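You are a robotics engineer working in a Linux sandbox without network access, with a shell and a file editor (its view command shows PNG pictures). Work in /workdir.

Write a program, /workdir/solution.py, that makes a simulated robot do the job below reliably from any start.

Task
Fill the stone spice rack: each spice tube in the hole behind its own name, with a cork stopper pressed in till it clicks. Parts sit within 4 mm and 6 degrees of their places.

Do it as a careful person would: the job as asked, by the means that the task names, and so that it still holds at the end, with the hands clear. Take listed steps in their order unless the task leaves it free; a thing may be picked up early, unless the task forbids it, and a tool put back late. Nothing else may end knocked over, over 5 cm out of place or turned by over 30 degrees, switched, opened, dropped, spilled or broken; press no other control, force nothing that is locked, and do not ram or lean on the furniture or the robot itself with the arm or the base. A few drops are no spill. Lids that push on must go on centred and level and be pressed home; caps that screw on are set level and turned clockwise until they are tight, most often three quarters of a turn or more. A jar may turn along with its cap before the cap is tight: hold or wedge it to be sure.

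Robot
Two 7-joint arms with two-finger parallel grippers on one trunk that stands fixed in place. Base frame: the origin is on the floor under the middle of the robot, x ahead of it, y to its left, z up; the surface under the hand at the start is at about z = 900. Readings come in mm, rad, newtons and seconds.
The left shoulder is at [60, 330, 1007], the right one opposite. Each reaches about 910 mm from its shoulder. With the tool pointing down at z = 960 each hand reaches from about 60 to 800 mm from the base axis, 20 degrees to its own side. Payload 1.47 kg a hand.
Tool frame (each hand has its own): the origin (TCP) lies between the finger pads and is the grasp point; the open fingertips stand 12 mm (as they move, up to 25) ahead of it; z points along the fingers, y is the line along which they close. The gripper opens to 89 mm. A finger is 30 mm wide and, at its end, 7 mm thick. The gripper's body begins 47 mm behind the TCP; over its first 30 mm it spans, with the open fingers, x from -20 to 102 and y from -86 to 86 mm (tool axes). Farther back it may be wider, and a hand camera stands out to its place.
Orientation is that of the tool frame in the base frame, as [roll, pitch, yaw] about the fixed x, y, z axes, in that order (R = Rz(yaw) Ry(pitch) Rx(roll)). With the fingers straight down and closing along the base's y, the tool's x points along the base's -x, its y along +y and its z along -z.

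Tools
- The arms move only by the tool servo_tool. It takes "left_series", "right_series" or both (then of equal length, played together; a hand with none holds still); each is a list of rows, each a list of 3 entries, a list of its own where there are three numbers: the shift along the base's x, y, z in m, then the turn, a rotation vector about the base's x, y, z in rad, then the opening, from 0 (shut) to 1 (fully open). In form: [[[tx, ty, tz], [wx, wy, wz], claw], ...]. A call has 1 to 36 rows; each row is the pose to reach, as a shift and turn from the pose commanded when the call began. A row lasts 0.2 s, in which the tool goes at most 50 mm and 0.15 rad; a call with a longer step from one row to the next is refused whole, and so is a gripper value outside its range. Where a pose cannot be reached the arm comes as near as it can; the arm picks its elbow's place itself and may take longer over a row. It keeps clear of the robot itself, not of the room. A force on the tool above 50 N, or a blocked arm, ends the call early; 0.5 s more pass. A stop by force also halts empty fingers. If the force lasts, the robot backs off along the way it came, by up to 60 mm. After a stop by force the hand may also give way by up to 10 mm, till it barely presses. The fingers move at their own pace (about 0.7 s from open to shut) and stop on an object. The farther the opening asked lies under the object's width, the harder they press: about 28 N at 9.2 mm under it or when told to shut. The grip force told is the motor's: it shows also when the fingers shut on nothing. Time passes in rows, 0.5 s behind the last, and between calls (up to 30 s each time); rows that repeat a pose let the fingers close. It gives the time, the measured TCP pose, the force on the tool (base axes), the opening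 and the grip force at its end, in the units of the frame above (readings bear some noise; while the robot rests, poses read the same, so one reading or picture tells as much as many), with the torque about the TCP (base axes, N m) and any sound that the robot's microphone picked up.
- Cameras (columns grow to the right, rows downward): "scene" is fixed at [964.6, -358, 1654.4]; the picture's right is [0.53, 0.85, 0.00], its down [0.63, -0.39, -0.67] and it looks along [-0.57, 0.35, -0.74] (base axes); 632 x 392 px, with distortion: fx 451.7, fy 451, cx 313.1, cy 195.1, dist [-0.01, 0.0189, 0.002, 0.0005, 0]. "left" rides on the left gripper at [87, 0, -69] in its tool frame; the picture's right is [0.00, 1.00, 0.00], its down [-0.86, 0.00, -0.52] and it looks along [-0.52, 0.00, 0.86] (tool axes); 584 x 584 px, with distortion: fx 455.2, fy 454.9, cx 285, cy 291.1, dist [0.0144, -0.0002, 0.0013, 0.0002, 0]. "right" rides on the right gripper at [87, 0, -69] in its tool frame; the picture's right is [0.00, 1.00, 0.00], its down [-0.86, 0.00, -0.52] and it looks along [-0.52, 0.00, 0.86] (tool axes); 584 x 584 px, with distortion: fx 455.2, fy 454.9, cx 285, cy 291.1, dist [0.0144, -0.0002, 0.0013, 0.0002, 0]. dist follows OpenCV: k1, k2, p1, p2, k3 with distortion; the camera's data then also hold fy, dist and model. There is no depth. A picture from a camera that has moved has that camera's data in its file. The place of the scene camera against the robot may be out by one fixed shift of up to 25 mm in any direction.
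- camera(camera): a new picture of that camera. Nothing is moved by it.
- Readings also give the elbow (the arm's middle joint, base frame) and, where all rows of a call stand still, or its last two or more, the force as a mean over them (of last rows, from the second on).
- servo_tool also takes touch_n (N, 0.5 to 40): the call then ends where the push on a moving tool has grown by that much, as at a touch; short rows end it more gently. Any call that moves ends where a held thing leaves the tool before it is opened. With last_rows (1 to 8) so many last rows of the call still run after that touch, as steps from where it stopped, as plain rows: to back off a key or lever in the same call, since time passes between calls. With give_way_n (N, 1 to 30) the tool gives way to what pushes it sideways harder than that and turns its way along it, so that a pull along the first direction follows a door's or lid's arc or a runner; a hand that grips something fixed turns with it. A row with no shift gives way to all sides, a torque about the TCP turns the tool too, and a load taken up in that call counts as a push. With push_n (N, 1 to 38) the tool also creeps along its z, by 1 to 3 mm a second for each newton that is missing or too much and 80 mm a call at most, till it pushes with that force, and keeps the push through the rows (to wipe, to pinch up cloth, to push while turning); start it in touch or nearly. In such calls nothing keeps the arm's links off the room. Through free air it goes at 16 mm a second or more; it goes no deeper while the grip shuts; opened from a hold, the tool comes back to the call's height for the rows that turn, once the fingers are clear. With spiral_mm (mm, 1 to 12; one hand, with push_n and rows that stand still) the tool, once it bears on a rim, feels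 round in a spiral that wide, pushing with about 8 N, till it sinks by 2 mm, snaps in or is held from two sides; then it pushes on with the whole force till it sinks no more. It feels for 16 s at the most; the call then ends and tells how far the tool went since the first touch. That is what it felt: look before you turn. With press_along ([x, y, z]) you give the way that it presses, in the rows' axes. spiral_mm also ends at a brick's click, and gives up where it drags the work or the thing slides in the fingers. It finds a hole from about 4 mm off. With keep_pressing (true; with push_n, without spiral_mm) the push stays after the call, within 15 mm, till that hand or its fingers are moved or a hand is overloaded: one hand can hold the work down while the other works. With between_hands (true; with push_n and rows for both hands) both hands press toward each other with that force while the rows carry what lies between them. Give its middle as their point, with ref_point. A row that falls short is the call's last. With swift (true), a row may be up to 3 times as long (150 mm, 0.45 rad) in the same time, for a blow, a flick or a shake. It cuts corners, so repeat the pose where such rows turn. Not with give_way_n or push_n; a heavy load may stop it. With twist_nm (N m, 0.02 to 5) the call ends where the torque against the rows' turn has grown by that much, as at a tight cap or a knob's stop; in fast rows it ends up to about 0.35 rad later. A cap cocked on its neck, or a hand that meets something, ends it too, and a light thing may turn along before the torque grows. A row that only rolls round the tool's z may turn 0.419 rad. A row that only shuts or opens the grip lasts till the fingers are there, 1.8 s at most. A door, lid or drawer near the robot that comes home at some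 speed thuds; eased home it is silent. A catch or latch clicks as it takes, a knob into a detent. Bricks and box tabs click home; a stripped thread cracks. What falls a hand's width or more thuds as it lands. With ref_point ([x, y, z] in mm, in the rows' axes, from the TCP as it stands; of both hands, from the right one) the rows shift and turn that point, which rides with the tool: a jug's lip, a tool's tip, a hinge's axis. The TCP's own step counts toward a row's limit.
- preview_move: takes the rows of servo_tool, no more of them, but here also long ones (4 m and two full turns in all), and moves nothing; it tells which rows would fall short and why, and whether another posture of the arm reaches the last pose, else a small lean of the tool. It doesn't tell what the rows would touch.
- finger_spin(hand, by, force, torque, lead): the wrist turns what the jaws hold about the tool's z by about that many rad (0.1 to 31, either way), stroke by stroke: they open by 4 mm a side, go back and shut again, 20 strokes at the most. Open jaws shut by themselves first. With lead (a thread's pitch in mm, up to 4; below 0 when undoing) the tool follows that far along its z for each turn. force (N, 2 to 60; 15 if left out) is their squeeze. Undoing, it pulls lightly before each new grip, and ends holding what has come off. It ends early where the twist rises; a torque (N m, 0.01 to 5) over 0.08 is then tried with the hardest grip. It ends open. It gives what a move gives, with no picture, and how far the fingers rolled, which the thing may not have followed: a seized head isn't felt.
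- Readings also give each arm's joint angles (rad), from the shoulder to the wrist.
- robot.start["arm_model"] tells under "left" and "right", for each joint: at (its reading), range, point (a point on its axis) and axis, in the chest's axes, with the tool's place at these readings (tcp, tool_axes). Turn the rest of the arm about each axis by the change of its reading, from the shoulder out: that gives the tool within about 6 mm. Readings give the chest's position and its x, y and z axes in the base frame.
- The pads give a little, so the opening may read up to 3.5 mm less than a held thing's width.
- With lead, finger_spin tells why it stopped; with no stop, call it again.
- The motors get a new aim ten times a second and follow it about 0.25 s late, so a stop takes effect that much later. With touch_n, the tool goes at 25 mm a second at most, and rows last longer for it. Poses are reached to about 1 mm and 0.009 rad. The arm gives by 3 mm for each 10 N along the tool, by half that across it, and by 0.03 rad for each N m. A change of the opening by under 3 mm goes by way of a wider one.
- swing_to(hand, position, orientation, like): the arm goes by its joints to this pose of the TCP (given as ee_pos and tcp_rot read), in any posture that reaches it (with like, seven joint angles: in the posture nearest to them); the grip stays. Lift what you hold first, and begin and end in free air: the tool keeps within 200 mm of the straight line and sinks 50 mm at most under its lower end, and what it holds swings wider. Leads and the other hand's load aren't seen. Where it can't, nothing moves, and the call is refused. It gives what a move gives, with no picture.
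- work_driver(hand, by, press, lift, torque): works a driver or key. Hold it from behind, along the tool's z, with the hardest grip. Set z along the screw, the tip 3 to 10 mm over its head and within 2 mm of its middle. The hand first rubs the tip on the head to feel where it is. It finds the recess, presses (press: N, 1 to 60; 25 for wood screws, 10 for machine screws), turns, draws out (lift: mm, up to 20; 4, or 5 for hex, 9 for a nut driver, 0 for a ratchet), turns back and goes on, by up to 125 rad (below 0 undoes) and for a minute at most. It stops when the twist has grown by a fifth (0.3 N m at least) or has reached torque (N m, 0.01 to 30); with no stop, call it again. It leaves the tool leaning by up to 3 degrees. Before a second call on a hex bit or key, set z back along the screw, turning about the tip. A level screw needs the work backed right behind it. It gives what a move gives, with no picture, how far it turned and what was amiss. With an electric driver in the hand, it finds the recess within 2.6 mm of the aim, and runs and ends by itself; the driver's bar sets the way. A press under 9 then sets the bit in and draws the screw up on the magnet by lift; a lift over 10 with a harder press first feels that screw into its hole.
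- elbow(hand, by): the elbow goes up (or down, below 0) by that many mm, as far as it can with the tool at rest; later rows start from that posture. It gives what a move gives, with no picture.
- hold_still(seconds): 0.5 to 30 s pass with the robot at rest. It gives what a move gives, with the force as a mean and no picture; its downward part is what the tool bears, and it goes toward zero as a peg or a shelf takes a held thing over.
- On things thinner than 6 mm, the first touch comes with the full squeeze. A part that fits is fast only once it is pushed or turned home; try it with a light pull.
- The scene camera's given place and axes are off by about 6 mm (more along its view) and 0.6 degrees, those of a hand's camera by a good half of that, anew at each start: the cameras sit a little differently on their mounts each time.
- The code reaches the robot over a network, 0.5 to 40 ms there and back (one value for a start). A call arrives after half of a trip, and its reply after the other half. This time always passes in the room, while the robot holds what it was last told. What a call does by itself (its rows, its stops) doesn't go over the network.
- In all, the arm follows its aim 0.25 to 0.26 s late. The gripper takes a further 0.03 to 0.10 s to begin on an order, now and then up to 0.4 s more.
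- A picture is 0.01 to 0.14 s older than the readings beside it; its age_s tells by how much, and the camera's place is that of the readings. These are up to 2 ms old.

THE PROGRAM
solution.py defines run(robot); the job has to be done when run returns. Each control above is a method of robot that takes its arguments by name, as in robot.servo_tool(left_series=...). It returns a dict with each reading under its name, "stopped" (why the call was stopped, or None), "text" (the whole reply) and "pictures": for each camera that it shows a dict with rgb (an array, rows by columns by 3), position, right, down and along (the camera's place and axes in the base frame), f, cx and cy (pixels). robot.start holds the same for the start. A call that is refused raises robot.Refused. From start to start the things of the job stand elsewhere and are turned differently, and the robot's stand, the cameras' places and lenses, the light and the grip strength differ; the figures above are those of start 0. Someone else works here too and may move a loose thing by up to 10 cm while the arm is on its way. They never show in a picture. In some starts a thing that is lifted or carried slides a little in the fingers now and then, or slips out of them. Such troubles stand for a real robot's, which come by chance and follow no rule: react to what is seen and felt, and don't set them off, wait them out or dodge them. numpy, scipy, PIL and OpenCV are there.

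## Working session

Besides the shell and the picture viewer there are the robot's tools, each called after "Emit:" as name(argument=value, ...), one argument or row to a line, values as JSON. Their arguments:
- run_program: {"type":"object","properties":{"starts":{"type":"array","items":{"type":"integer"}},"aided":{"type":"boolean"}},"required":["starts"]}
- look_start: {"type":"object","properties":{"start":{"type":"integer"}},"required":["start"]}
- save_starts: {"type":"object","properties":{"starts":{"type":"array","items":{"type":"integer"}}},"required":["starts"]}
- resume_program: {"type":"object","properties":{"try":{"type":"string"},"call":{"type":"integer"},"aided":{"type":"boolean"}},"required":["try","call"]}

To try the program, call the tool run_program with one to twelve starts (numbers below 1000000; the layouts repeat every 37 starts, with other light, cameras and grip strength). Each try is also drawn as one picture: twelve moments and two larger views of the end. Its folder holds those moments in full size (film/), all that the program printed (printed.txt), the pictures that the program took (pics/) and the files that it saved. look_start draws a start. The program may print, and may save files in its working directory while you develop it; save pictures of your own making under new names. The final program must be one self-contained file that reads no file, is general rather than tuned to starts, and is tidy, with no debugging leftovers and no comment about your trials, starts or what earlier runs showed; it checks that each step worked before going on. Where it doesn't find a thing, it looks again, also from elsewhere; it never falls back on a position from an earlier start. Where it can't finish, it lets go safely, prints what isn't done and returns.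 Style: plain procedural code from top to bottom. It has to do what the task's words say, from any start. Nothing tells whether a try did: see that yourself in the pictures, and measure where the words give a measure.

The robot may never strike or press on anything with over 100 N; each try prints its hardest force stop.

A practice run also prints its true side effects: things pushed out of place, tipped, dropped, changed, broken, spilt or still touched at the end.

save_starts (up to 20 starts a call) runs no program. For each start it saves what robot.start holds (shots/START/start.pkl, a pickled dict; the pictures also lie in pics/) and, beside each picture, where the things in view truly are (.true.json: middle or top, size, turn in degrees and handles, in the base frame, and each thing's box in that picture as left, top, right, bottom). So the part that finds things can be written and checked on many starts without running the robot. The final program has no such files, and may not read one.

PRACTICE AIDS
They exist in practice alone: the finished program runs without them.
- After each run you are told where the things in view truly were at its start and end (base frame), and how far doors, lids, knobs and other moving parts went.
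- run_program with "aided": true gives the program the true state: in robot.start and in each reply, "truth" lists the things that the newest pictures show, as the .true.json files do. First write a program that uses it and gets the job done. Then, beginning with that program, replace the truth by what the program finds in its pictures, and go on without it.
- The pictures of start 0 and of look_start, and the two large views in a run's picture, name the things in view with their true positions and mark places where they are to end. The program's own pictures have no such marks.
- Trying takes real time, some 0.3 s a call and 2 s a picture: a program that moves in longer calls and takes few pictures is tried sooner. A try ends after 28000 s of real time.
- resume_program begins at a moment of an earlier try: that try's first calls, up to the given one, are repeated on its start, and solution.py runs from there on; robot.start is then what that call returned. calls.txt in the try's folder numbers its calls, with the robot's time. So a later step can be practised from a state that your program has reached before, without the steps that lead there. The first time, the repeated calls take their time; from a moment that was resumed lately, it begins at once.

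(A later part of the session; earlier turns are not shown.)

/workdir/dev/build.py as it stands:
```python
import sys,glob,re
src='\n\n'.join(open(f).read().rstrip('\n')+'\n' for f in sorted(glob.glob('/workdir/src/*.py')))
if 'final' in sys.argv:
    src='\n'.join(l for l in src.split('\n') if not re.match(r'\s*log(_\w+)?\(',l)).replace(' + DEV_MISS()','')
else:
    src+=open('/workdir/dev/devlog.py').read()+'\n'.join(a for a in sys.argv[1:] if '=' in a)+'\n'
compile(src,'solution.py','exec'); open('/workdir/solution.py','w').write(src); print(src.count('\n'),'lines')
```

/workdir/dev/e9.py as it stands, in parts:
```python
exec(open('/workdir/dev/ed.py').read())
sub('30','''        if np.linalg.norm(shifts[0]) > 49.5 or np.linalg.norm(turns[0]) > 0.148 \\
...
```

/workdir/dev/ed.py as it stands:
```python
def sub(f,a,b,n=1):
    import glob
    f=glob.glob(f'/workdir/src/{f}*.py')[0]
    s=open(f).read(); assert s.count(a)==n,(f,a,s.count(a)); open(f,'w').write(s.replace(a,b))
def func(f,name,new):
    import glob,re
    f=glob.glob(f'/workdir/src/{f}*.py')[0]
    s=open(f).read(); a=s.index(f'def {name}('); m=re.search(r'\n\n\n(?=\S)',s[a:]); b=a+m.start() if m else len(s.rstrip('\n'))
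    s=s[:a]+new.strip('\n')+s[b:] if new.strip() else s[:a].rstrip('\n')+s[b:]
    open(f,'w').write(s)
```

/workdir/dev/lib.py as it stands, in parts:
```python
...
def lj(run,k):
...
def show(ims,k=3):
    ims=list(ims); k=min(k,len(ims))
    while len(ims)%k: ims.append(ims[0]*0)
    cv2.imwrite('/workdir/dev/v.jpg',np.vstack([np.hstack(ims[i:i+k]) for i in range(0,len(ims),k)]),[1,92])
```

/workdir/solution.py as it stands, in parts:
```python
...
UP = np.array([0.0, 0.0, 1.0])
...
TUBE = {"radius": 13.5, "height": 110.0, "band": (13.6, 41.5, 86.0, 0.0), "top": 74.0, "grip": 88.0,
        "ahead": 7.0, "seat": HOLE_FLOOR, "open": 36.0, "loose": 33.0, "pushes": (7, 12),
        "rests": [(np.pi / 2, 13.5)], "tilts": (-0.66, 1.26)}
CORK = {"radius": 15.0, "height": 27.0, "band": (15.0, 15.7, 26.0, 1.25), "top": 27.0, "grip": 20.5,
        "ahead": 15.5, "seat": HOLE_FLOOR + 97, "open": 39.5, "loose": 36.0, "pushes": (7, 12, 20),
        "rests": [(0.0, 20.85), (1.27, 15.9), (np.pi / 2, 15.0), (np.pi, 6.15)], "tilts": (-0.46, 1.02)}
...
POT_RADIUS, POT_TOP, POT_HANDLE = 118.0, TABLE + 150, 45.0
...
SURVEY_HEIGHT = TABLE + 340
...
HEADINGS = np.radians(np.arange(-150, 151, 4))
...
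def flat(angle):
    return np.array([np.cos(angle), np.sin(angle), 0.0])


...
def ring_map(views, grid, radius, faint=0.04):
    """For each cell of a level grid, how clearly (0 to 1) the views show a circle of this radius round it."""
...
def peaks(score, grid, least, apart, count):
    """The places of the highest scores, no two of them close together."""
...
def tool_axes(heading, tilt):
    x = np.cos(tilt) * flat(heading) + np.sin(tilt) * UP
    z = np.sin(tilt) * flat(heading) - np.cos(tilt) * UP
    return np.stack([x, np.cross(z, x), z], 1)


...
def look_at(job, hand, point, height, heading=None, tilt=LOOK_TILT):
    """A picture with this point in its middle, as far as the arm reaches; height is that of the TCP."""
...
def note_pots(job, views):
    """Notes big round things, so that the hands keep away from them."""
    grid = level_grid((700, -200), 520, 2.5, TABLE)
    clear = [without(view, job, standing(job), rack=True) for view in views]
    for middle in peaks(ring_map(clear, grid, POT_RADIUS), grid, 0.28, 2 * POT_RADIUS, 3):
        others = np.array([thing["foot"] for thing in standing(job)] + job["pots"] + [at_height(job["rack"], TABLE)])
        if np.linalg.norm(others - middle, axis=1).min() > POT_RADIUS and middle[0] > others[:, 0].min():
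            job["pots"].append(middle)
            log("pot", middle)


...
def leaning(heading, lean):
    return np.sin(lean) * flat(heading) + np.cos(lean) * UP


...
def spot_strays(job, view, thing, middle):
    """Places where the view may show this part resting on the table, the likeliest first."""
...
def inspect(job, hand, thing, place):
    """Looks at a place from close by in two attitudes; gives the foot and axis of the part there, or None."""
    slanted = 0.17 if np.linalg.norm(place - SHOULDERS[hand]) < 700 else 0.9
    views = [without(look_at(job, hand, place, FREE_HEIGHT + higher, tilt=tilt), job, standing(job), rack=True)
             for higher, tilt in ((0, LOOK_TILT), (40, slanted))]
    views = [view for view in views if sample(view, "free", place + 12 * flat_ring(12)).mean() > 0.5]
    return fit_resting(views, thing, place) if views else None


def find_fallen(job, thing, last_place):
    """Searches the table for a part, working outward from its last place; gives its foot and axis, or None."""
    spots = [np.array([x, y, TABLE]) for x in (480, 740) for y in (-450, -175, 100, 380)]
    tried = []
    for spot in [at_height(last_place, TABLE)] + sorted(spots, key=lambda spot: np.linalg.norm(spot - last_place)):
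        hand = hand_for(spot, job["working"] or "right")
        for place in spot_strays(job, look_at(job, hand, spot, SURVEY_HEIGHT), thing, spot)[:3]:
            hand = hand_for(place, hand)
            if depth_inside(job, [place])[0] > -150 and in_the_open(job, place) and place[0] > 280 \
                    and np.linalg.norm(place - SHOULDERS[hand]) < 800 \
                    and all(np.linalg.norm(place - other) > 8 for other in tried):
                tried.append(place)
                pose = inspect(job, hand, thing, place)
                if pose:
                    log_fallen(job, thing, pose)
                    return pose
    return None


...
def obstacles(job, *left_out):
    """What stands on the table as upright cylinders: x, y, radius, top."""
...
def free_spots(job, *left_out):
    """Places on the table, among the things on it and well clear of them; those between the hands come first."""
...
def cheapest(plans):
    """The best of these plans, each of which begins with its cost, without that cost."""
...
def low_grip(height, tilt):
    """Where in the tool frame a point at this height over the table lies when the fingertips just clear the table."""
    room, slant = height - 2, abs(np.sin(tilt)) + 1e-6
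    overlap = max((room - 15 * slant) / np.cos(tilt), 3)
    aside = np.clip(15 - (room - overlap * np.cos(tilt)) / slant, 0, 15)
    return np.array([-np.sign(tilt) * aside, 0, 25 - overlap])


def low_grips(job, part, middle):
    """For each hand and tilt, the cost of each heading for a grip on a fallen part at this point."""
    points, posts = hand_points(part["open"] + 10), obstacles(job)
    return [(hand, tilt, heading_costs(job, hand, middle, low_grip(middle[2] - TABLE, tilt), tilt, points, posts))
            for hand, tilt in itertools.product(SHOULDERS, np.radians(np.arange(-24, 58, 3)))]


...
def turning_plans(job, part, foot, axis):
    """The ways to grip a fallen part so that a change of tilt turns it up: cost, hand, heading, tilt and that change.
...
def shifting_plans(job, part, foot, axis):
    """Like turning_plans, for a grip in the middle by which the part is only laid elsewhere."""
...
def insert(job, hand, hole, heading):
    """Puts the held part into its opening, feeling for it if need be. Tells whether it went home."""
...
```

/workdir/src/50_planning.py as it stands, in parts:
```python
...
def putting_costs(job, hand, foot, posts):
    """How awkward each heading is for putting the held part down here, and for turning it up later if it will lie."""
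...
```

```bash
cd /workdir && python - <<'E'
exec(open('dev/ed.py').read())
sub('40','''    for middle in peaks(ring_map(clear, grid, POT_RADIUS), grid, 0.28, 2 * POT_RADIUS, 3):''','''    for middle in peaks(ring_map(clear, grid, POT_RADIUS), grid, 0.28 if len(views) > 1 else 0.43, 2 * POT_RADIUS, 3):''')
sub('45','''        for place in spot_strays(job, look_at(job, hand, spot, SURVEY_HEIGHT), thing, spot)[:3]:
''','''        view = look_at(job, hand, spot, SURVEY_HEIGHT)
        note_pots(job, [view])
        for place in spot_strays(job, view, thing, spot)[:3]:
''')
sub('45','''    views = [view for view in views if sample''','''    note_pots(job, views[:1])
    views = [view for view in views if sample''')
E
python dev/build.py 'DROPS=(2,9,13)' && awk 'length>120' solution.py | grep -v "log" | head; cat > /tmp/t11.py <<'E'
import sys; sys.path.insert(0,'/workdir/dev')
from lib import *
job,hand,view=lj('022_start459',100)
print(job['held'],job['lying'])
for part,axis in ((TUBE,flat(1.5)),(CORK,leaning(1.5,1.27))):
  thing={'part':part,'name':'ginger'}
  foot=np.array([500,-200,913.5]); t=time.time()
  print(turning_plans(part, low_grips(job, part, foot + part["grip"] * axis), axis)[:2], time.time()-t)
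  plans=shifting_plans(job,part,foot,axis); hand,heading,tilt,turn=cheapest(plans); print(hand,heading,tilt)
  along=part['height']/2; middle,axes=foot+along*axis,tool_axes(heading,tilt); grip=low_grip(13.5,tilt); up=UP@tool_axes(0,tilt)
  spine = grip + np.outer(np.linspace(-along - 8, along + 8, 12), axis @ axes)
  job['held'][hand]={'thing':thing,'part':part,'foot':grip-13.5*up,'axis':up,'lying':axis@axes,'outline':[spine + (0, side, 0) for side in (-22, 0, 22)]}
  for s in free_spots(job):
    t=time.time(); c=putting_costs(job,hand,s,obstacles(job)); print(s,c.min().round(1),np.degrees(HEADINGS[c.argmin()]),round(time.time()-t,2))
  job['held'][hand]=None
E
python /tmp/t11.py
```

```text
1996 lines
    reach(job, hand, *foot_to(job, hand, hole_place(job["rack"], hole, mouth + 6) + DEV_MISS(), heading), settle=2, touch_n=4)
    ex = [l for l in r["text"].split("\n") if not l.startswith(("left_", "right_", "chest", "time_s", "left joints", "right joints"))]
    _pk.dump({k: v for k, v in job.items() if k != "robot"} | {"hand": hand, "pic": {k: v for k, v in picture.items() if k != "rgb"}, "now": {k: v for k, v in job["now"].items() if k != "pictures"}, "truth": _N["truth"]}, open(f"j{_N['pic']:03d}.pkl", "wb"))
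        order(job, "servo_tool", **{hand + "_series": [[(d * (i + 1) / 1000).tolist(), [0, 0, 0], 0.0 if i < 1 else 0.5] for i in range(4)]})
{'left': None, 'right': None} {}
[(np.float64(3.255393027196912), 'left', np.float64(1.5), np.float64(-0.4188790204786391), np.float64(1.5707963267948966)), (np.float64(3.133319530204354), 'left', np.float64(1.5), np.float64(-0.3665191429188092), np.float64(1.5707963267948966))] 0.1397092342376709
left -1.6415926535897931 0.2617993877991494
[700. -40. 900.] 4.5 -29.999999999999996 0.13
[560.  10. 900.] 2.0 22.0 0.21
[630.  10. 900.] 5.1 -29.999999999999996 0.19
[760. -50. 900.] inf -150.0 0.11
[ 700. -100.  900.] inf -150.0 0.12
[600. 200. 900.] 30.0 -26.0 0.19
[(np.float64(3.1153299333930056), 'left', np.float64(1.5), np.float64(-0.4188790204786391), np.float64(1.27)), (np.float64(2.9756411661849325), 'left', np.float64(1.5), np.float64(-0.3665191429188092), np.float64(1.27))] 0.15228986740112305
left -1.6415926535897933 0.3141592653589793
[700. -40. 900.] 3.0 -34.0 0.14
[560.  10. 900.] 1.7 22.0 0.19
[630.  10. 900.] 2.8 38.0 0.18
[760. -50. 900.] inf -150.0 0.12
[ 700. -100.  900.] inf -150.0 0.13
[600. 200. 900.] 2.9 90.0 0.22
```

```bash
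cd /workdir && rm -rf /tmp/src_025 && cp -r src /tmp/src_025
```

```text
(no output)
```

Emit:
run_program(
  starts=[481,484,489,491,494,496,499,503,505,508,511,515],
  aided=true,
)

```text
start 481: the program ran to its end; ended at 1867 s after 1499 calls; force stops 0; side effects: none; picture: runs/025_start481/film.png
truly, at the start (base frame, mm): stone spice rack middle [518.0, 7.0, 919.0], turned -162.0 degrees; cinnamon tube middle [491.0, 252.0, 963.0], turned -114.0 degrees; cloves tube middle [547.0, 229.0, 963.0], turned -89.0 degrees; star anise tube middle [490.0, 300.0, 963.0], turned -64.0 degrees; cardamom tube middle [546.0, 325.0, 963.0], turned -114.0 degrees; orange peel tube middle [491.0, 204.0, 963.0], turned -89.0 degrees; allspice tube middle [546.0, 277.0, 963.0], turned -64.0 degrees; ginger tube middle [548.0, 181.0, 963.0], turned -114.0 degrees; cork stopper middle [391.0, -133.0, 913.0], turned -53.0 degrees; cork stopper middle [377.0, -273.0, 913.0], turned -99.0 degrees; cork stopper middle [483.0, -412.0, 913.0], turned -56.0 degrees; cork stopper middle [487.0, -254.0, 913.0], turned -78.0 degrees; cork stopper middle [374.0, -327.0, 913.0], turned -109.0 degrees; cork stopper middle [572.0, -199.0, 913.0], turned -69.0 degrees; cork stopper middle [614.0, -276.0, 913.0], turned -114.0 degrees; tube carrier middle [519.0, 253.0, 915.0], turned -89.0 degrees
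truly, at the end (base frame, mm): stone spice rack middle [518.0, 7.0, 919.0], turned -162.0 degrees; cinnamon tube middle [643.0, 34.0, 963.0], turned -78.0 degrees; cloves tube middle [603.0, 20.0, 963.0], turned 6.0 degrees; star anise tube middle [562.0, 7.0, 963.0], turned -52.0 degrees; cardamom tube middle [521.0, -6.0, 963.0], turned -94.0 degrees; orange peel tube middle [481.0, -19.0, 963.0], turned -113.0 degrees; allspice tube middle [439.0, -34.0, 963.0], turned -40.0 degrees; ginger tube middle [399.0, -46.0, 963.0], turned -149.0 degrees; cork stopper middle [521.0, -6.0, 1019.0], turned -95.0 degrees; cork stopper middle [481.0, -19.0, 1019.0], turned -52.0 degrees; cork stopper middle [439.0, -34.0, 1019.0], turned 7.0 degrees; cork stopper middle [562.0, 7.0, 1019.0], turned -54.0 degrees; cork stopper middle [399.0, -46.0, 1019.0], turned -9.0 degrees; cork stopper middle [603.0, 20.0, 1019.0], turned 153.0 degrees; cork stopper middle [643.0, 34.0, 1019.0], turned -81.0 degrees; tube carrier middle [518.0, 252.0, 915.0], turned -89.0 degrees
Setback: a part slipped out of the fingers
Setback: a part slipped out of the fingers
Setback: a part slipped out of the fingers
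Setback: a part slipped out of the fingers
The rack is filled and corked.

start 484: the program ran to its end; ended at 2098 s after 1576 calls; force stops 0; side effects: sr stopper0 on the floor; picture: runs/025_start484/film.png
truly, at the start (base frame, mm): stone spice rack middle [619.0, 90.0, 919.0], turned 14.0 degrees; cinnamon tube middle [505.0, 407.0, 963.0], turned -124.0 degrees; cloves tube middle [557.0, 374.0, 963.0], turned -99.0 degrees; star anise tube middle [513.0, 454.0, 963.0], turned -74.0 degrees; cardamom tube middle [572.0, 469.0, 963.0], turned -124.0 degrees; orange peel tube middle [498.0, 359.0, 963.0], turned -99.0 degrees; allspice tube middle [564.0, 422.0, 963.0], turned -74.0 degrees; ginger tube middle [549.0, 327.0, 963.0], turned -124.0 degrees; cork stopper middle [478.0, -68.0, 913.0], turned -102.0 degrees; cork stopper middle [557.0, -67.0, 913.0], turned -82.0 degrees; cork stopper middle [498.0, -184.0, 913.0], turned -121.0 degrees; cork stopper middle [587.0, -121.0, 913.0], turned -80.0 degrees; cork stopper middle [700.0, -216.0, 913.0], turned -80.0 degrees; cork stopper middle [717.0, -119.0, 913.0], turned -123.0 degrees; cork stopper middle [615.0, -211.0, 913.0], turned -61.0 degrees
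truly, at the end (base frame, mm): stone spice rack middle [619.0, 90.0, 919.0], turned 14.0 degrees; cinnamon tube middle [490.0, 73.0, 963.0], turned -132.0 degrees; cloves tube middle [531.0, 82.0, 963.0], turned -80.0 degrees; star anise tube middle [574.0, 93.0, 963.0], turned -154.0 degrees; cardamom tube middle [616.0, 103.0, 963.0], turned -136.0 degrees; orange peel tube middle [657.0, 115.0, 963.0], turned -155.0 degrees; allspice tube middle [700.0, 124.0, 963.0], turned 123.0 degrees; ginger tube middle [740.0, 133.0, 963.0], turned 140.0 degrees; cork stopper middle [616.0, 103.0, 1019.0], turned -105.0 degrees; cork stopper middle [740.0, 133.0, 1019.0], turned -31.0 degrees; cork stopper middle [700.0, 124.0, 1019.0], turned -40.0 degrees; cork stopper middle [531.0, 82.0, 1019.0], turned -40.0 degrees; cork stopper middle [657.0, 115.0, 1019.0], turned -111.0 degrees; cork stopper middle [574.0, 93.0, 1019.0], turned -49.0 degrees; tube carrier middle [533.0, 402.0, 915.0], turned -99.0 degrees; steel stock pot middle [770.0, -403.0, 976.0], turned 0.0 degrees
Setback: a part slipped out of the fingers
Setback: a part slipped out of the fingers
Setback: a part slipped out of the fingers
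Setback: a part slipped out of the fingers
Setback: a part is no longer where it was
Setback: a part slipped out of the fingers
Setback: a part slipped out of the fingers
Setback: a part is no longer where it was
Setback: a part slipped out of the fingers
Setback: a part is missing
Setback: a part is missing
Setback: no hand can get there
Setback: no hand can get there
Setback: no hand can get there
Setback: no hand can get there
Not done: the cinnamon tube is not corked

start 489: the program ran to its end; ended at 264 s after 247 calls; force stops 0; side effects: none; picture: runs/025_start489/film.png
truly, at the start (base frame, mm): stone spice rack middle [713.0, -72.0, 919.0], turned -2.0 degrees; cinnamon tube middle [513.0, 82.0, 963.0], turned -116.0 degrees; cloves tube middle [569.0, 58.0, 963.0], turned -91.0 degrees; star anise tube middle [514.0, 130.0, 963.0], turned -66.0 degrees; cardamom tube middle [570.0, 154.0, 963.0], turned -116.0 degrees; orange peel tube middle [513.0, 34.0, 963.0], turned -91.0 degrees; allspice tube middle [569.0, 106.0, 963.0], turned -66.0 degrees; ginger tube middle [568.0, 10.0, 963.0], turned -116.0 degrees; cork stopper middle [494.0, -258.0, 913.0], turned -56.0 degrees; cork stopper middle [525.0, -357.0, 913.0], turned 1.0 degrees; cork stopper middle [474.0, -462.0, 913.0], turned -69.0 degrees; cork stopper middle [570.0, -229.0, 913.0], turned -68.0 degrees; cork stopper middle [558.0, -420.0, 913.0], turned -62.0 degrees; cork stopper middle [580.0, -354.0, 913.0], turned -45.0 degrees; cork stopper middle [736.0, -275.0, 913.0], turned -111.0 degrees; tube carrier middle [541.0, 82.0, 915.0], turned -91.0 degrees
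truly, at the end (base frame, mm): stone spice rack middle [713.0, -72.0, 919.0], turned -2.0 degrees; cinnamon tube middle [513.0, 82.0, 963.0], turned -116.0 degrees; cloves tube middle [569.0, 58.0, 963.0], turned -91.0 degrees; star anise tube middle [514.0, 130.0, 963.0], turned -66.0 degrees; cardamom tube middle [570.0, 154.0, 963.0], turned -116.0 degrees; orange peel tube middle [512.0, 34.0, 963.0], turned -91.0 degrees; allspice tube middle [510.0, -72.0, 914.0], turned 148.0 degrees; ginger tube middle [844.0, -62.0, 963.0], turned -170.0 degrees; cork stopper middle [494.0, -258.0, 913.0], turned -56.0 degrees; cork stopper middle [525.0, -357.0, 913.0], turned 1.0 degrees; cork stopper middle [474.0, -462.0, 913.0], turned -69.0 degrees; cork stopper middle [570.0, -229.0, 913.0], turned -68.0 degrees; cork stopper middle [558.0, -420.0, 913.0], turned -62.0 degrees; cork stopper middle [580.0, -354.0, 913.0], turned -45.0 degrees; cork stopper middle [736.0, -275.0, 913.0], turned -111.0 degrees; tube carrier middle [541.0, 82.0, 915.0], turned -91.0 degrees
Setback: a part slipped out of the fingers
Setback: the left hand was held up on its way
Setback: the left hand was held up on its way
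Setback: the left hand was held up on its way
Setback: the left hand was held up on its way
Setback: the left hand was held up on its way
Not done: the cinnamon tube is not in the rack; the cloves tube is not in the rack; the star anise tube is not in the rack; the cardamom tube is not in the rack; the orange peel tube is not in the rack; the allspice tube is not in the rack; the ginger tube is not corked

start 491: the program ran to its end; ended at 995 s after 784 calls; force stops 0; side effects: none; picture: runs/025_start491/film.png
truly, at the start (base frame, mm): stone spice rack middle [623.0, -51.0, 919.0], turned 177.0 degrees; cinnamon tube middle [648.0, 231.0, 963.0], turned -113.0 degrees; cloves tube middle [705.0, 209.0, 963.0], turned -88.0 degrees; star anise tube middle [647.0, 279.0, 963.0], turned -63.0 degrees; cardamom tube middle [702.0, 305.0, 963.0], turned -113.0 degrees; orange peel tube middle [650.0, 183.0, 963.0], turned -88.0 degrees; allspice tube middle [704.0, 257.0, 963.0], turned -63.0 degrees; ginger tube middle [706.0, 161.0, 963.0], turned -113.0 degrees; cork stopper middle [528.0, -205.0, 913.0], turned -73.0 degrees; cork stopper middle [586.0, -289.0, 913.0], turned 23.0 degrees; cork stopper middle [481.0, -413.0, 913.0], turned -91.0 degrees; cork stopper middle [700.0, -298.0, 913.0], turned -16.0 degrees; cork stopper middle [725.0, -425.0, 913.0], turned -67.0 degrees; cork stopper middle [652.0, -234.0, 913.0], turned -111.0 degrees; cork stopper middle [648.0, -310.0, 913.0], turned 168.0 degrees; tube carrier middle [676.0, 232.0, 915.0], turned -88.0 degrees
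truly, at the end (base frame, mm): stone spice rack middle [623.0, -51.0, 919.0], turned 177.0 degrees; cinnamon tube middle [753.0, -73.0, 963.0], turned -146.0 degrees; cloves tube middle [707.0, -71.0, 963.0], turned -14.0 degrees; star anise tube middle [665.0, -68.0, 963.0], turned -74.0 degrees; cardamom tube middle [623.0, -65.0, 963.0], turned -65.0 degrees; orange peel tube middle [579.0, -64.0, 963.0], turned -89.0 degrees; allspice tube middle [537.0, -61.0, 963.0], turned -72.0 degrees; ginger tube middle [494.0, -58.0, 963.0], turned -118.0 degrees; cork stopper middle [665.0, -68.0, 1019.0], turned -77.0 degrees; cork stopper middle [537.0, -61.0, 1019.0], turned 33.0 degrees; cork stopper middle [579.0, -64.0, 1019.0], turned -62.0 degrees; cork stopper middle [623.0, -65.0, 1019.0], turned 153.0 degrees; cork stopper middle [494.0, -58.0, 1019.0], turned -38.0 degrees; cork stopper middle [707.0, -71.0, 1019.0], turned -112.0 degrees; cork stopper middle [753.0, -73.0, 1019.0], turned -174.0 degrees; tube carrier middle [676.0, 232.0, 915.0], turned -88.0 degrees
Setback: a part slipped out of the fingers
Setback: a part slipped out of the fingers
Setback: a part slipped out of the fingers
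The rack is filled and corked.

start 494: the program ran to its end; ended at 2097 s after 1695 calls; force stops 0; side effects: none; picture: runs/025_start494/film.png
truly, at the start (base frame, mm): stone spice rack middle [616.0, -17.0, 919.0], turned -23.0 degrees; cinnamon tube middle [515.0, 242.0, 963.0], turned -89.0 degrees; cloves tube middle [576.0, 245.0, 963.0], turned -64.0 degrees; star anise tube middle [494.0, 285.0, 963.0], turned -39.0 degrees; cardamom tube middle [533.0, 331.0, 963.0], turned -89.0 degrees; orange peel tube middle [537.0, 199.0, 963.0], turned -64.0 degrees; allspice tube middle [555.0, 288.0, 963.0], turned -39.0 degrees; ginger tube middle [597.0, 202.0, 963.0], turned -89.0 degrees; cork stopper middle [537.0, -157.0, 913.0], turned -77.0 degrees; cork stopper middle [608.0, -254.0, 913.0], turned -113.0 degrees; cork stopper middle [526.0, -442.0, 913.0], turned 109.0 degrees; cork stopper middle [515.0, -294.0, 913.0], turned 172.0 degrees; cork stopper middle [581.0, -410.0, 913.0], turned -120.0 degrees; cork stopper middle [749.0, -218.0, 913.0], turned -139.0 degrees; cork stopper middle [694.0, -363.0, 913.0], turned -84.0 degrees; tube carrier middle [540.0, 254.0, 915.0], turned -64.0 degrees
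truly, at the end (base frame, mm): stone spice rack middle [616.0, -18.0, 919.0], turned -23.0 degrees; cinnamon tube middle [502.0, 47.0, 963.0], turned -112.0 degrees; cloves tube middle [542.0, 31.0, 963.0], turned -83.0 degrees; star anise tube middle [582.0, 13.0, 963.0], turned -31.0 degrees; cardamom tube middle [622.0, -4.0, 963.0], turned -145.0 degrees; orange peel tube middle [660.0, -21.0, 963.0], turned 175.0 degrees; allspice tube middle [700.0, -38.0, 963.0], turned 59.0 degrees; ginger tube middle [739.0, -55.0, 963.0], turned -101.0 degrees; cork stopper middle [660.0, -21.0, 1019.0], turned -159.0 degrees; cork stopper middle [542.0, 31.0, 1019.0], turned -179.0 degrees; cork stopper middle [635.0, -507.0, 914.0], turned 169.0 degrees; cork stopper middle [700.0, -38.0, 1019.0], turned 166.0 degrees; cork stopper middle [622.0, -4.0, 1019.0], turned -116.0 degrees; cork stopper middle [739.0, -55.0, 1019.0], turned -146.0 degrees; cork stopper middle [582.0, 13.0, 1019.0], turned -84.0 degrees; tube carrier middle [540.0, 254.0, 915.0], turned -63.0 degrees
Setback: a part slipped out of the fingers
Setback: a part is no longer where it was
Setback: a part slipped out of the fingers
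Setback: a part slipped out of the fingers
Setback: a part is no longer where it was
Setback: the fingers did not close on the part
Setback: a part is missing
Setback: a part is missing
Setback: a part is no longer where it was
Setback: a part is missing
Setback: the right hand was held up on its way
Setback: a part is missing
Not done: the cinnamon tube is not corked

start 496: the program ran to its end; ended at 2050 s after 1524 calls; force stops 0; side effects: none; picture: runs/025_start496/film.png
truly, at the start (base frame, mm): stone spice rack middle [683.0, 90.0, 919.0], turned 168.0 degrees; cinnamon tube middle [593.0, 354.0, 963.0], turned -112.0 degrees; cloves tube middle [651.0, 333.0, 963.0], turned -87.0 degrees; star anise tube middle [590.0, 402.0, 963.0], turned -62.0 degrees; cardamom tube middle [645.0, 429.0, 963.0], turned -112.0 degrees; orange peel tube middle [596.0, 306.0, 963.0], turned -87.0 degrees; allspice tube middle [648.0, 381.0, 963.0], turned -62.0 degrees; ginger tube middle [653.0, 285.0, 963.0], turned -112.0 degrees; cork stopper middle [608.0, -45.0, 913.0], turned -115.0 degrees; cork stopper middle [565.0, -138.0, 913.0], turned -58.0 degrees; cork stopper middle [587.0, -297.0, 913.0], turned -53.0 degrees; cork stopper middle [625.0, -119.0, 913.0], turned -60.0 degrees; cork stopper middle [591.0, -215.0, 913.0], turned -114.0 degrees; cork stopper middle [731.0, -171.0, 913.0], turned 71.0 degrees; cork stopper middle [726.0, -232.0, 913.0], turned -62.0 degrees
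truly, at the end (base frame, mm): stone spice rack middle [682.0, 89.0, 919.0], turned 169.0 degrees; cinnamon tube middle [807.0, 51.0, 963.0], turned -135.0 degrees; cloves tube middle [622.0, -20.0, 913.0], turned 126.0 degrees; star anise tube middle [722.0, 68.0, 963.0], turned -90.0 degrees; cardamom tube middle [679.0, 77.0, 963.0], turned 137.0 degrees; orange peel tube middle [637.0, 85.0, 963.0], turned -106.0 degrees; allspice tube middle [594.0, 92.0, 963.0], turned -89.0 degrees; ginger tube middle [552.0, 100.0, 963.0], turned -127.0 degrees; cork stopper middle [618.0, -58.0, 913.0], turned -110.0 degrees; cork stopper middle [722.0, 68.0, 1019.0], turned -100.0 degrees; cork stopper middle [552.0, 100.0, 1019.0], turned -86.0 degrees; cork stopper middle [679.0, 77.0, 1019.0], turned -66.0 degrees; cork stopper middle [807.0, 51.0, 1019.0], turned -91.0 degrees; cork stopper middle [637.0, 85.0, 1019.0], turned 62.0 degrees; cork stopper middle [594.0, 92.0, 1019.0], turned -58.0 degrees; tube carrier middle [621.0, 355.0, 915.0], turned -86.0 degrees
Setback: a part slipped out of the fingers
Setback: a part slipped out of the fingers
Setback: a part slipped out of the fingers
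Setback: a part is missing
Setback: a part is missing
Setback: a part is missing
Setback: a part is missing
Setback: a part is missing
Setback: a part is missing
Not done: the cloves tube is not in the rack

start 499: the program ran to its end; ended at 3122 s after 2349 calls; force stops 0; side effects: sr tube1 on the floor; picture: runs/025_start499/film.png
truly, at the start (base frame, mm): stone spice rack middle [591.0, 61.0, 919.0], turned -136.0 degrees; cinnamon tube middle [446.0, 323.0, 963.0], turned -127.0 degrees; cloves tube middle [496.0, 288.0, 963.0], turned -102.0 degrees; star anise tube middle [456.0, 370.0, 963.0], turned -77.0 degrees; cardamom tube middle [515.0, 383.0, 963.0], turned -127.0 degrees; orange peel tube middle [436.0, 276.0, 963.0], turned -102.0 degrees; allspice tube middle [506.0, 336.0, 963.0], turned -77.0 degrees; ginger tube middle [486.0, 241.0, 963.0], turned -127.0 degrees; cork stopper middle [484.0, -120.0, 913.0], turned -82.0 degrees; cork stopper middle [414.0, -210.0, 913.0], turned -93.0 degrees; cork stopper middle [423.0, -284.0, 913.0], turned -104.0 degrees; cork stopper middle [613.0, -201.0, 913.0], turned 45.0 degrees; cork stopper middle [475.0, -209.0, 913.0], turned -61.0 degrees; cork stopper middle [538.0, -140.0, 913.0], turned -102.0 degrees; cork stopper middle [602.0, -111.0, 913.0], turned -65.0 degrees; tube carrier middle [473.0, 318.0, 915.0], turned -102.0 degrees
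truly, at the end (base frame, mm): stone spice rack middle [591.0, 61.0, 919.0], turned -136.0 degrees; cinnamon tube middle [692.0, 141.0, 963.0], turned 169.0 degrees; star anise tube middle [632.0, 81.0, 963.0], turned -100.0 degrees; cardamom tube middle [601.0, 52.0, 963.0], turned -163.0 degrees; orange peel tube middle [571.0, 20.0, 963.0], turned -62.0 degrees; allspice tube middle [539.0, -10.0, 963.0], turned -36.0 degrees; ginger tube middle [508.0, -40.0, 963.0], turned -150.0 degrees; cork stopper middle [539.0, -10.0, 1019.0], turned -130.0 degrees; cork stopper middle [692.0, 141.0, 1019.0], turned -52.0 degrees; cork stopper middle [508.0, -40.0, 1019.0], turned -82.0 degrees; cork stopper middle [613.0, -201.0, 913.0], turned 45.0 degrees; cork stopper middle [632.0, 81.0, 1019.0], turned 92.0 degrees; cork stopper middle [601.0, 52.0, 1019.0], turned -54.0 degrees; cork stopper middle [571.0, 20.0, 1019.0], turned -33.0 degrees; tube carrier middle [473.0, 318.0, 915.0], turned -102.0 degrees; steel stock pot middle [670.0, -403.0, 976.0], turned 0.0 degrees
Setback: a part slipped out of the fingers
Setback: a part slipped out of the fingers
Setback: a part slipped out of the fingers
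Setback: a part is no longer where it was
Setback: a part is missing
Setback: a part is missing
Setback: a part is missing
Setback: a part is missing
Setback: a part is missing
Setback: a part is missing
Not done: the cloves tube is not in the rack

start 503: the program ran to its end; ended at 1720 s after 1327 calls; force stops 0; side effects: none; picture: runs/025_start503/film.png
truly, at the start (base frame, mm): stone spice rack middle [687.0, -69.0, 919.0], turned -136.0 degrees; cinnamon tube middle [596.0, 232.0, 963.0], turned -93.0 degrees; cloves tube middle [657.0, 230.0, 963.0], turned -68.0 degrees; star anise tube middle [578.0, 276.0, 963.0], turned -43.0 degrees; cardamom tube middle [621.0, 319.0, 963.0], turned -93.0 degrees; orange peel tube middle [614.0, 187.0, 963.0], turned -68.0 degrees; allspice tube middle [639.0, 275.0, 963.0], turned -43.0 degrees; ginger tube middle [675.0, 186.0, 963.0], turned -93.0 degrees; cork stopper middle [567.0, -259.0, 913.0], turned -106.0 degrees; cork stopper middle [490.0, -354.0, 913.0], turned -59.0 degrees; cork stopper middle [515.0, -418.0, 913.0], turned -83.0 degrees; cork stopper middle [491.0, -256.0, 913.0], turned -59.0 degrees; cork stopper middle [725.0, -252.0, 913.0], turned -67.0 degrees; cork stopper middle [625.0, -261.0, 913.0], turned -110.0 degrees; cork stopper middle [629.0, -383.0, 913.0], turned -121.0 degrees
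truly, at the end (base frame, mm): stone spice rack middle [687.0, -69.0, 919.0], turned -136.0 degrees; cinnamon tube middle [791.0, 10.0, 963.0], turned -134.0 degrees; cloves tube middle [759.0, -18.0, 963.0], turned -45.0 degrees; star anise tube middle [729.0, -49.0, 963.0], turned -17.0 degrees; cardamom tube middle [697.0, -79.0, 963.0], turned -91.0 degrees; orange peel tube middle [665.0, -109.0, 963.0], turned -76.0 degrees; allspice tube middle [636.0, -138.0, 963.0], turned -49.0 degrees; ginger tube middle [605.0, -168.0, 963.0], turned -123.0 degrees; cork stopper middle [729.0, -49.0, 1019.0], turned -96.0 degrees; cork stopper middle [636.0, -138.0, 1019.0], turned -9.0 degrees; cork stopper middle [605.0, -168.0, 1019.0], turned 26.0 degrees; cork stopper middle [697.0, -79.0, 1019.0], turned -43.0 degrees; cork stopper middle [791.0, 10.0, 1019.0], turned -43.0 degrees; cork stopper middle [665.0, -109.0, 1019.0], turned -91.0 degrees; cork stopper middle [759.0, -18.0, 1019.0], turned -85.0 degrees; tube carrier middle [622.0, 242.0, 915.0], turned -68.0 degrees
Setback: a part slipped out of the fingers
Setback: a part slipped out of the fingers
Setback: a part slipped out of the fingers
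Setback: a part is no longer where it was
Setback: a part is no longer where it was
The rack is filled and corked.

start 505: the program ran to its end; ended at 1600 s after 1280 calls; force stops 0; side effects: none; picture: runs/025_start505/film.png
truly, at the start (base frame, mm): stone spice rack middle [635.0, -89.0, 919.0], turned 144.0 degrees; cinnamon tube middle [559.0, 167.0, 963.0], turned -114.0 degrees; cloves tube middle [616.0, 144.0, 963.0], turned -89.0 degrees; star anise tube middle [558.0, 215.0, 963.0], turned -64.0 degrees; cardamom tube middle [614.0, 240.0, 963.0], turned -114.0 degrees; orange peel tube middle [561.0, 119.0, 963.0], turned -89.0 degrees; allspice tube middle [615.0, 192.0, 963.0], turned -64.0 degrees; ginger tube middle [617.0, 96.0, 963.0], turned -114.0 degrees; cork stopper middle [506.0, -290.0, 913.0], turned 17.0 degrees; cork stopper middle [473.0, -361.0, 913.0], turned -89.0 degrees; cork stopper middle [580.0, -455.0, 913.0], turned -109.0 degrees; cork stopper middle [567.0, -283.0, 913.0], turned 86.0 degrees; cork stopper middle [710.0, -336.0, 913.0], turned -52.0 degrees; cork stopper middle [646.0, -293.0, 913.0], turned -75.0 degrees; cork stopper middle [735.0, -392.0, 913.0], turned -77.0 degrees; tube carrier middle [587.0, 167.0, 915.0], turned -89.0 degrees
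truly, at the end (base frame, mm): stone spice rack middle [635.0, -89.0, 919.0], turned 144.0 degrees; cinnamon tube middle [730.0, -178.0, 963.0], turned -154.0 degrees; cloves tube middle [695.0, -151.0, 963.0], turned 38.0 degrees; star anise tube middle [660.0, -126.0, 963.0], turned -88.0 degrees; cardamom tube middle [626.0, -101.0, 963.0], turned -89.0 degrees; orange peel tube middle [591.0, -74.0, 963.0], turned -105.0 degrees; allspice tube middle [557.0, -50.0, 963.0], turned -88.0 degrees; ginger tube middle [522.0, -24.0, 963.0], turned -130.0 degrees; cork stopper middle [730.0, -178.0, 1019.0], turned -3.0 degrees; cork stopper middle [557.0, -50.0, 1019.0], turned -114.0 degrees; cork stopper middle [591.0, -74.0, 1019.0], turned -161.0 degrees; cork stopper middle [626.0, -101.0, 1019.0], turned -80.0 degrees; cork stopper middle [660.0, -126.0, 1019.0], turned -65.0 degrees; cork stopper middle [695.0, -151.0, 1019.0], turned -93.0 degrees; cork stopper middle [522.0, -24.0, 1019.0], turned -50.0 degrees; tube carrier middle [587.0, 167.0, 915.0], turned -89.0 degrees
Setback: a part slipped out of the fingers
Setback: a part slipped out of the fingers
Setback: a part slipped out of the fingers
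Setback: a part is no longer where it was
The rack is filled and corked.

start 508: the program ran to its end; ended at 1442 s after 1108 calls; force stops 0; side effects: none; picture: runs/025_start508/film.png
truly, at the start (base frame, mm): stone spice rack middle [660.0, -10.0, 919.0], turned -3.0 degrees; cinnamon tube middle [622.0, 264.0, 963.0], turned -148.0 degrees; cloves tube middle [656.0, 214.0, 963.0], turned -123.0 degrees; star anise tube middle [648.0, 305.0, 963.0], turned -98.0 degrees; cardamom tube middle [708.0, 295.0, 963.0], turned -148.0 degrees; orange peel tube middle [596.0, 224.0, 963.0], turned -123.0 degrees; allspice tube middle [682.0, 254.0, 963.0], turned -98.0 degrees; ginger tube middle [630.0, 174.0, 963.0], turned -148.0 degrees; cork stopper middle [525.0, -176.0, 913.0], turned -69.0 degrees; cork stopper middle [598.0, -239.0, 913.0], turned 123.0 degrees; cork stopper middle [568.0, -452.0, 913.0], turned -82.0 degrees; cork stopper middle [501.0, -254.0, 913.0], turned -116.0 degrees; cork stopper middle [518.0, -329.0, 913.0], turned -124.0 degrees; cork stopper middle [670.0, -252.0, 913.0], turned -101.0 degrees; cork stopper middle [629.0, -336.0, 913.0], turned -97.0 degrees; tube carrier middle [646.0, 249.0, 915.0], turned -123.0 degrees
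truly, at the end (base frame, mm): stone spice rack middle [660.0, -10.0, 919.0], turned -3.0 degrees; cinnamon tube middle [531.0, 11.0, 963.0], turned -156.0 degrees; cloves tube middle [574.0, 9.0, 963.0], turned -102.0 degrees; star anise tube middle [616.0, 8.0, 963.0], turned -170.0 degrees; cardamom tube middle [660.0, 4.0, 963.0], turned -160.0 degrees; orange peel tube middle [703.0, 3.0, 963.0], turned -167.0 degrees; allspice tube middle [747.0, 0.0, 963.0], turned -28.0 degrees; ginger tube middle [789.0, -2.0, 963.0], turned -168.0 degrees; cork stopper middle [703.0, 3.0, 1019.0], turned -73.0 degrees; cork stopper middle [616.0, 8.0, 1019.0], turned -67.0 degrees; cork stopper middle [789.0, -2.0, 1019.0], turned -54.0 degrees; cork stopper middle [531.0, 11.0, 1019.0], turned -115.0 degrees; cork stopper middle [574.0, 9.0, 1019.0], turned -120.0 degrees; cork stopper middle [747.0, 0.0, 1019.0], turned -94.0 degrees; cork stopper middle [660.0, 4.0, 1019.0], turned -141.0 degrees; tube carrier middle [645.0, 249.0, 915.0], turned -123.0 degrees
Setback: a part slipped out of the fingers
Setback: a part slipped out of the fingers
Setback: a part is no longer where it was
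Setback: a part slipped out of the fingers
Setback: the fingers did not close on the part
The rack is filled and corked.

start 511: the program ran to its end; ended at 1177 s after 970 calls; force stops 0; side effects: none; picture: runs/025_start511/film.png
truly, at the start (base frame, mm): stone spice rack middle [595.0, -158.0, 919.0], turned 178.0 degrees; cinnamon tube middle [527.0, 239.0, 963.0], turned -81.0 degrees; cloves tube middle [586.0, 250.0, 963.0], turned -56.0 degrees; star anise tube middle [500.0, 279.0, 963.0], turned -31.0 degrees; cardamom tube middle [533.0, 330.0, 963.0], turned -81.0 degrees; orange peel tube middle [554.0, 199.0, 963.0], turned -56.0 degrees; allspice tube middle [560.0, 290.0, 963.0], turned -31.0 degrees; ginger tube middle [613.0, 211.0, 963.0], turned -81.0 degrees; cork stopper middle [415.0, -275.0, 913.0], turned -79.0 degrees; cork stopper middle [455.0, -330.0, 913.0], turned -76.0 degrees; cork stopper middle [434.0, -429.0, 913.0], turned -91.0 degrees; cork stopper middle [480.0, -248.0, 913.0], turned 15.0 degrees; cork stopper middle [535.0, -302.0, 913.0], turned -88.0 degrees; cork stopper middle [694.0, -250.0, 913.0], turned -111.0 degrees; cork stopper middle [608.0, -299.0, 913.0], turned -76.0 degrees; tube carrier middle [550.0, 254.0, 915.0], turned -56.0 degrees
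truly, at the end (base frame, mm): stone spice rack middle [595.0, -158.0, 919.0], turned 178.0 degrees; cinnamon tube middle [724.0, -176.0, 963.0], turned -153.0 degrees; cloves tube middle [681.0, -176.0, 963.0], turned -64.0 degrees; star anise tube middle [637.0, -173.0, 963.0], turned -35.0 degrees; cardamom tube middle [595.0, -172.0, 963.0], turned -61.0 degrees; orange peel tube middle [552.0, -170.0, 963.0], turned -60.0 degrees; allspice tube middle [508.0, -169.0, 963.0], turned -44.0 degrees; ginger tube middle [465.0, -168.0, 963.0], turned -81.0 degrees; cork stopper middle [508.0, -169.0, 1019.0], turned -108.0 degrees; cork stopper middle [465.0, -168.0, 1019.0], turned 59.0 degrees; cork stopper middle [552.0, -170.0, 1019.0], turned -64.0 degrees; cork stopper middle [637.0, -173.0, 1019.0], turned 10.0 degrees; cork stopper middle [724.0, -176.0, 1019.0], turned -76.0 degrees; cork stopper middle [595.0, -172.0, 1019.0], turned -77.0 degrees; cork stopper middle [681.0, -176.0, 1019.0], turned 26.0 degrees; tube carrier middle [550.0, 254.0, 915.0], turned -56.0 degrees
Setback: a part slipped out of the fingers
Setback: a part slipped out of the fingers
Setback: a part slipped out of the fingers
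Setback: a part slipped out of the fingers
Setback: a part is missing
Setback: a part is no longer where it was
The rack is filled and corked.

start 515: the program ran to its end; ended at 3397 s after 2929 calls; force stops 0; side effects: sr tube5 broken; picture: runs/025_start515/film.png
truly, at the start (base frame, mm): stone spice rack middle [557.0, -78.0, 919.0], turned -103.0 degrees; cinnamon tube middle [524.0, 215.0, 963.0], turned -84.0 degrees; cloves tube middle [584.0, 223.0, 963.0], turned -59.0 degrees; star anise tube middle [499.0, 256.0, 963.0], turned -34.0 degrees; cardamom tube middle [535.0, 306.0, 963.0], turned -84.0 degrees; orange peel tube middle [549.0, 174.0, 963.0], turned -59.0 degrees; allspice tube middle [559.0, 264.0, 963.0], turned -34.0 degrees; ginger tube middle [609.0, 182.0, 963.0], turned -84.0 degrees; cork stopper middle [418.0, -176.0, 913.0], turned -101.0 degrees; cork stopper middle [462.0, -295.0, 913.0], turned -136.0 degrees; cork stopper middle [486.0, -454.0, 913.0], turned 148.0 degrees; cork stopper middle [553.0, -272.0, 913.0], turned -98.0 degrees; cork stopper middle [654.0, -396.0, 913.0], turned -86.0 degrees; cork stopper middle [730.0, -193.0, 913.0], turned -85.0 degrees; cork stopper middle [663.0, -285.0, 913.0], turned -51.0 degrees; tube carrier middle [548.0, 229.0, 915.0], turned -59.0 degrees
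truly, at the end (base frame, mm): stone spice rack middle [557.0, -78.0, 919.0], turned -102.0 degrees; cinnamon tube middle [599.0, 46.0, 963.0], turned -95.0 degrees; cloves tube middle [590.0, 2.0, 963.0], turned -158.0 degrees; star anise tube middle [579.0, -39.0, 963.0], turned -94.0 degrees; cardamom tube middle [572.0, -82.0, 963.0], turned 161.0 degrees; orange peel tube middle [562.0, -124.0, 963.0], turned 169.0 degrees; ginger tube middle [542.0, -206.0, 963.0], turned -108.0 degrees; cork stopper middle [599.0, 46.0, 1019.0], turned -129.0 degrees; cork stopper middle [579.0, -39.0, 1019.0], turned -84.0 degrees; cork stopper middle [590.0, 2.0, 1019.0], turned -136.0 degrees; cork stopper middle [562.0, -124.0, 1019.0], turned -125.0 degrees; cork stopper middle [654.0, -396.0, 913.0], turned -86.0 degrees; cork stopper middle [572.0, -82.0, 1019.0], turned -15.0 degrees; cork stopper middle [542.0, -206.0, 1019.0], turned 9.0 degrees; tube carrier middle [547.0, 229.0, 915.0], turned -59.0 degrees; steel stock pot middle [720.0, -553.0, 976.0], turned 0.0 degrees
Setback: a part slipped out of the fingers
Setback: a part slipped out of the fingers
Setback: a part slipped out of the fingers
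Setback: a part is missing
Setback: a part is missing
Setback: a part is missing
Setback: a part is missing
Setback: a part is missing
Setback: a part is missing
Not done: the allspice tube is not in the rack
```

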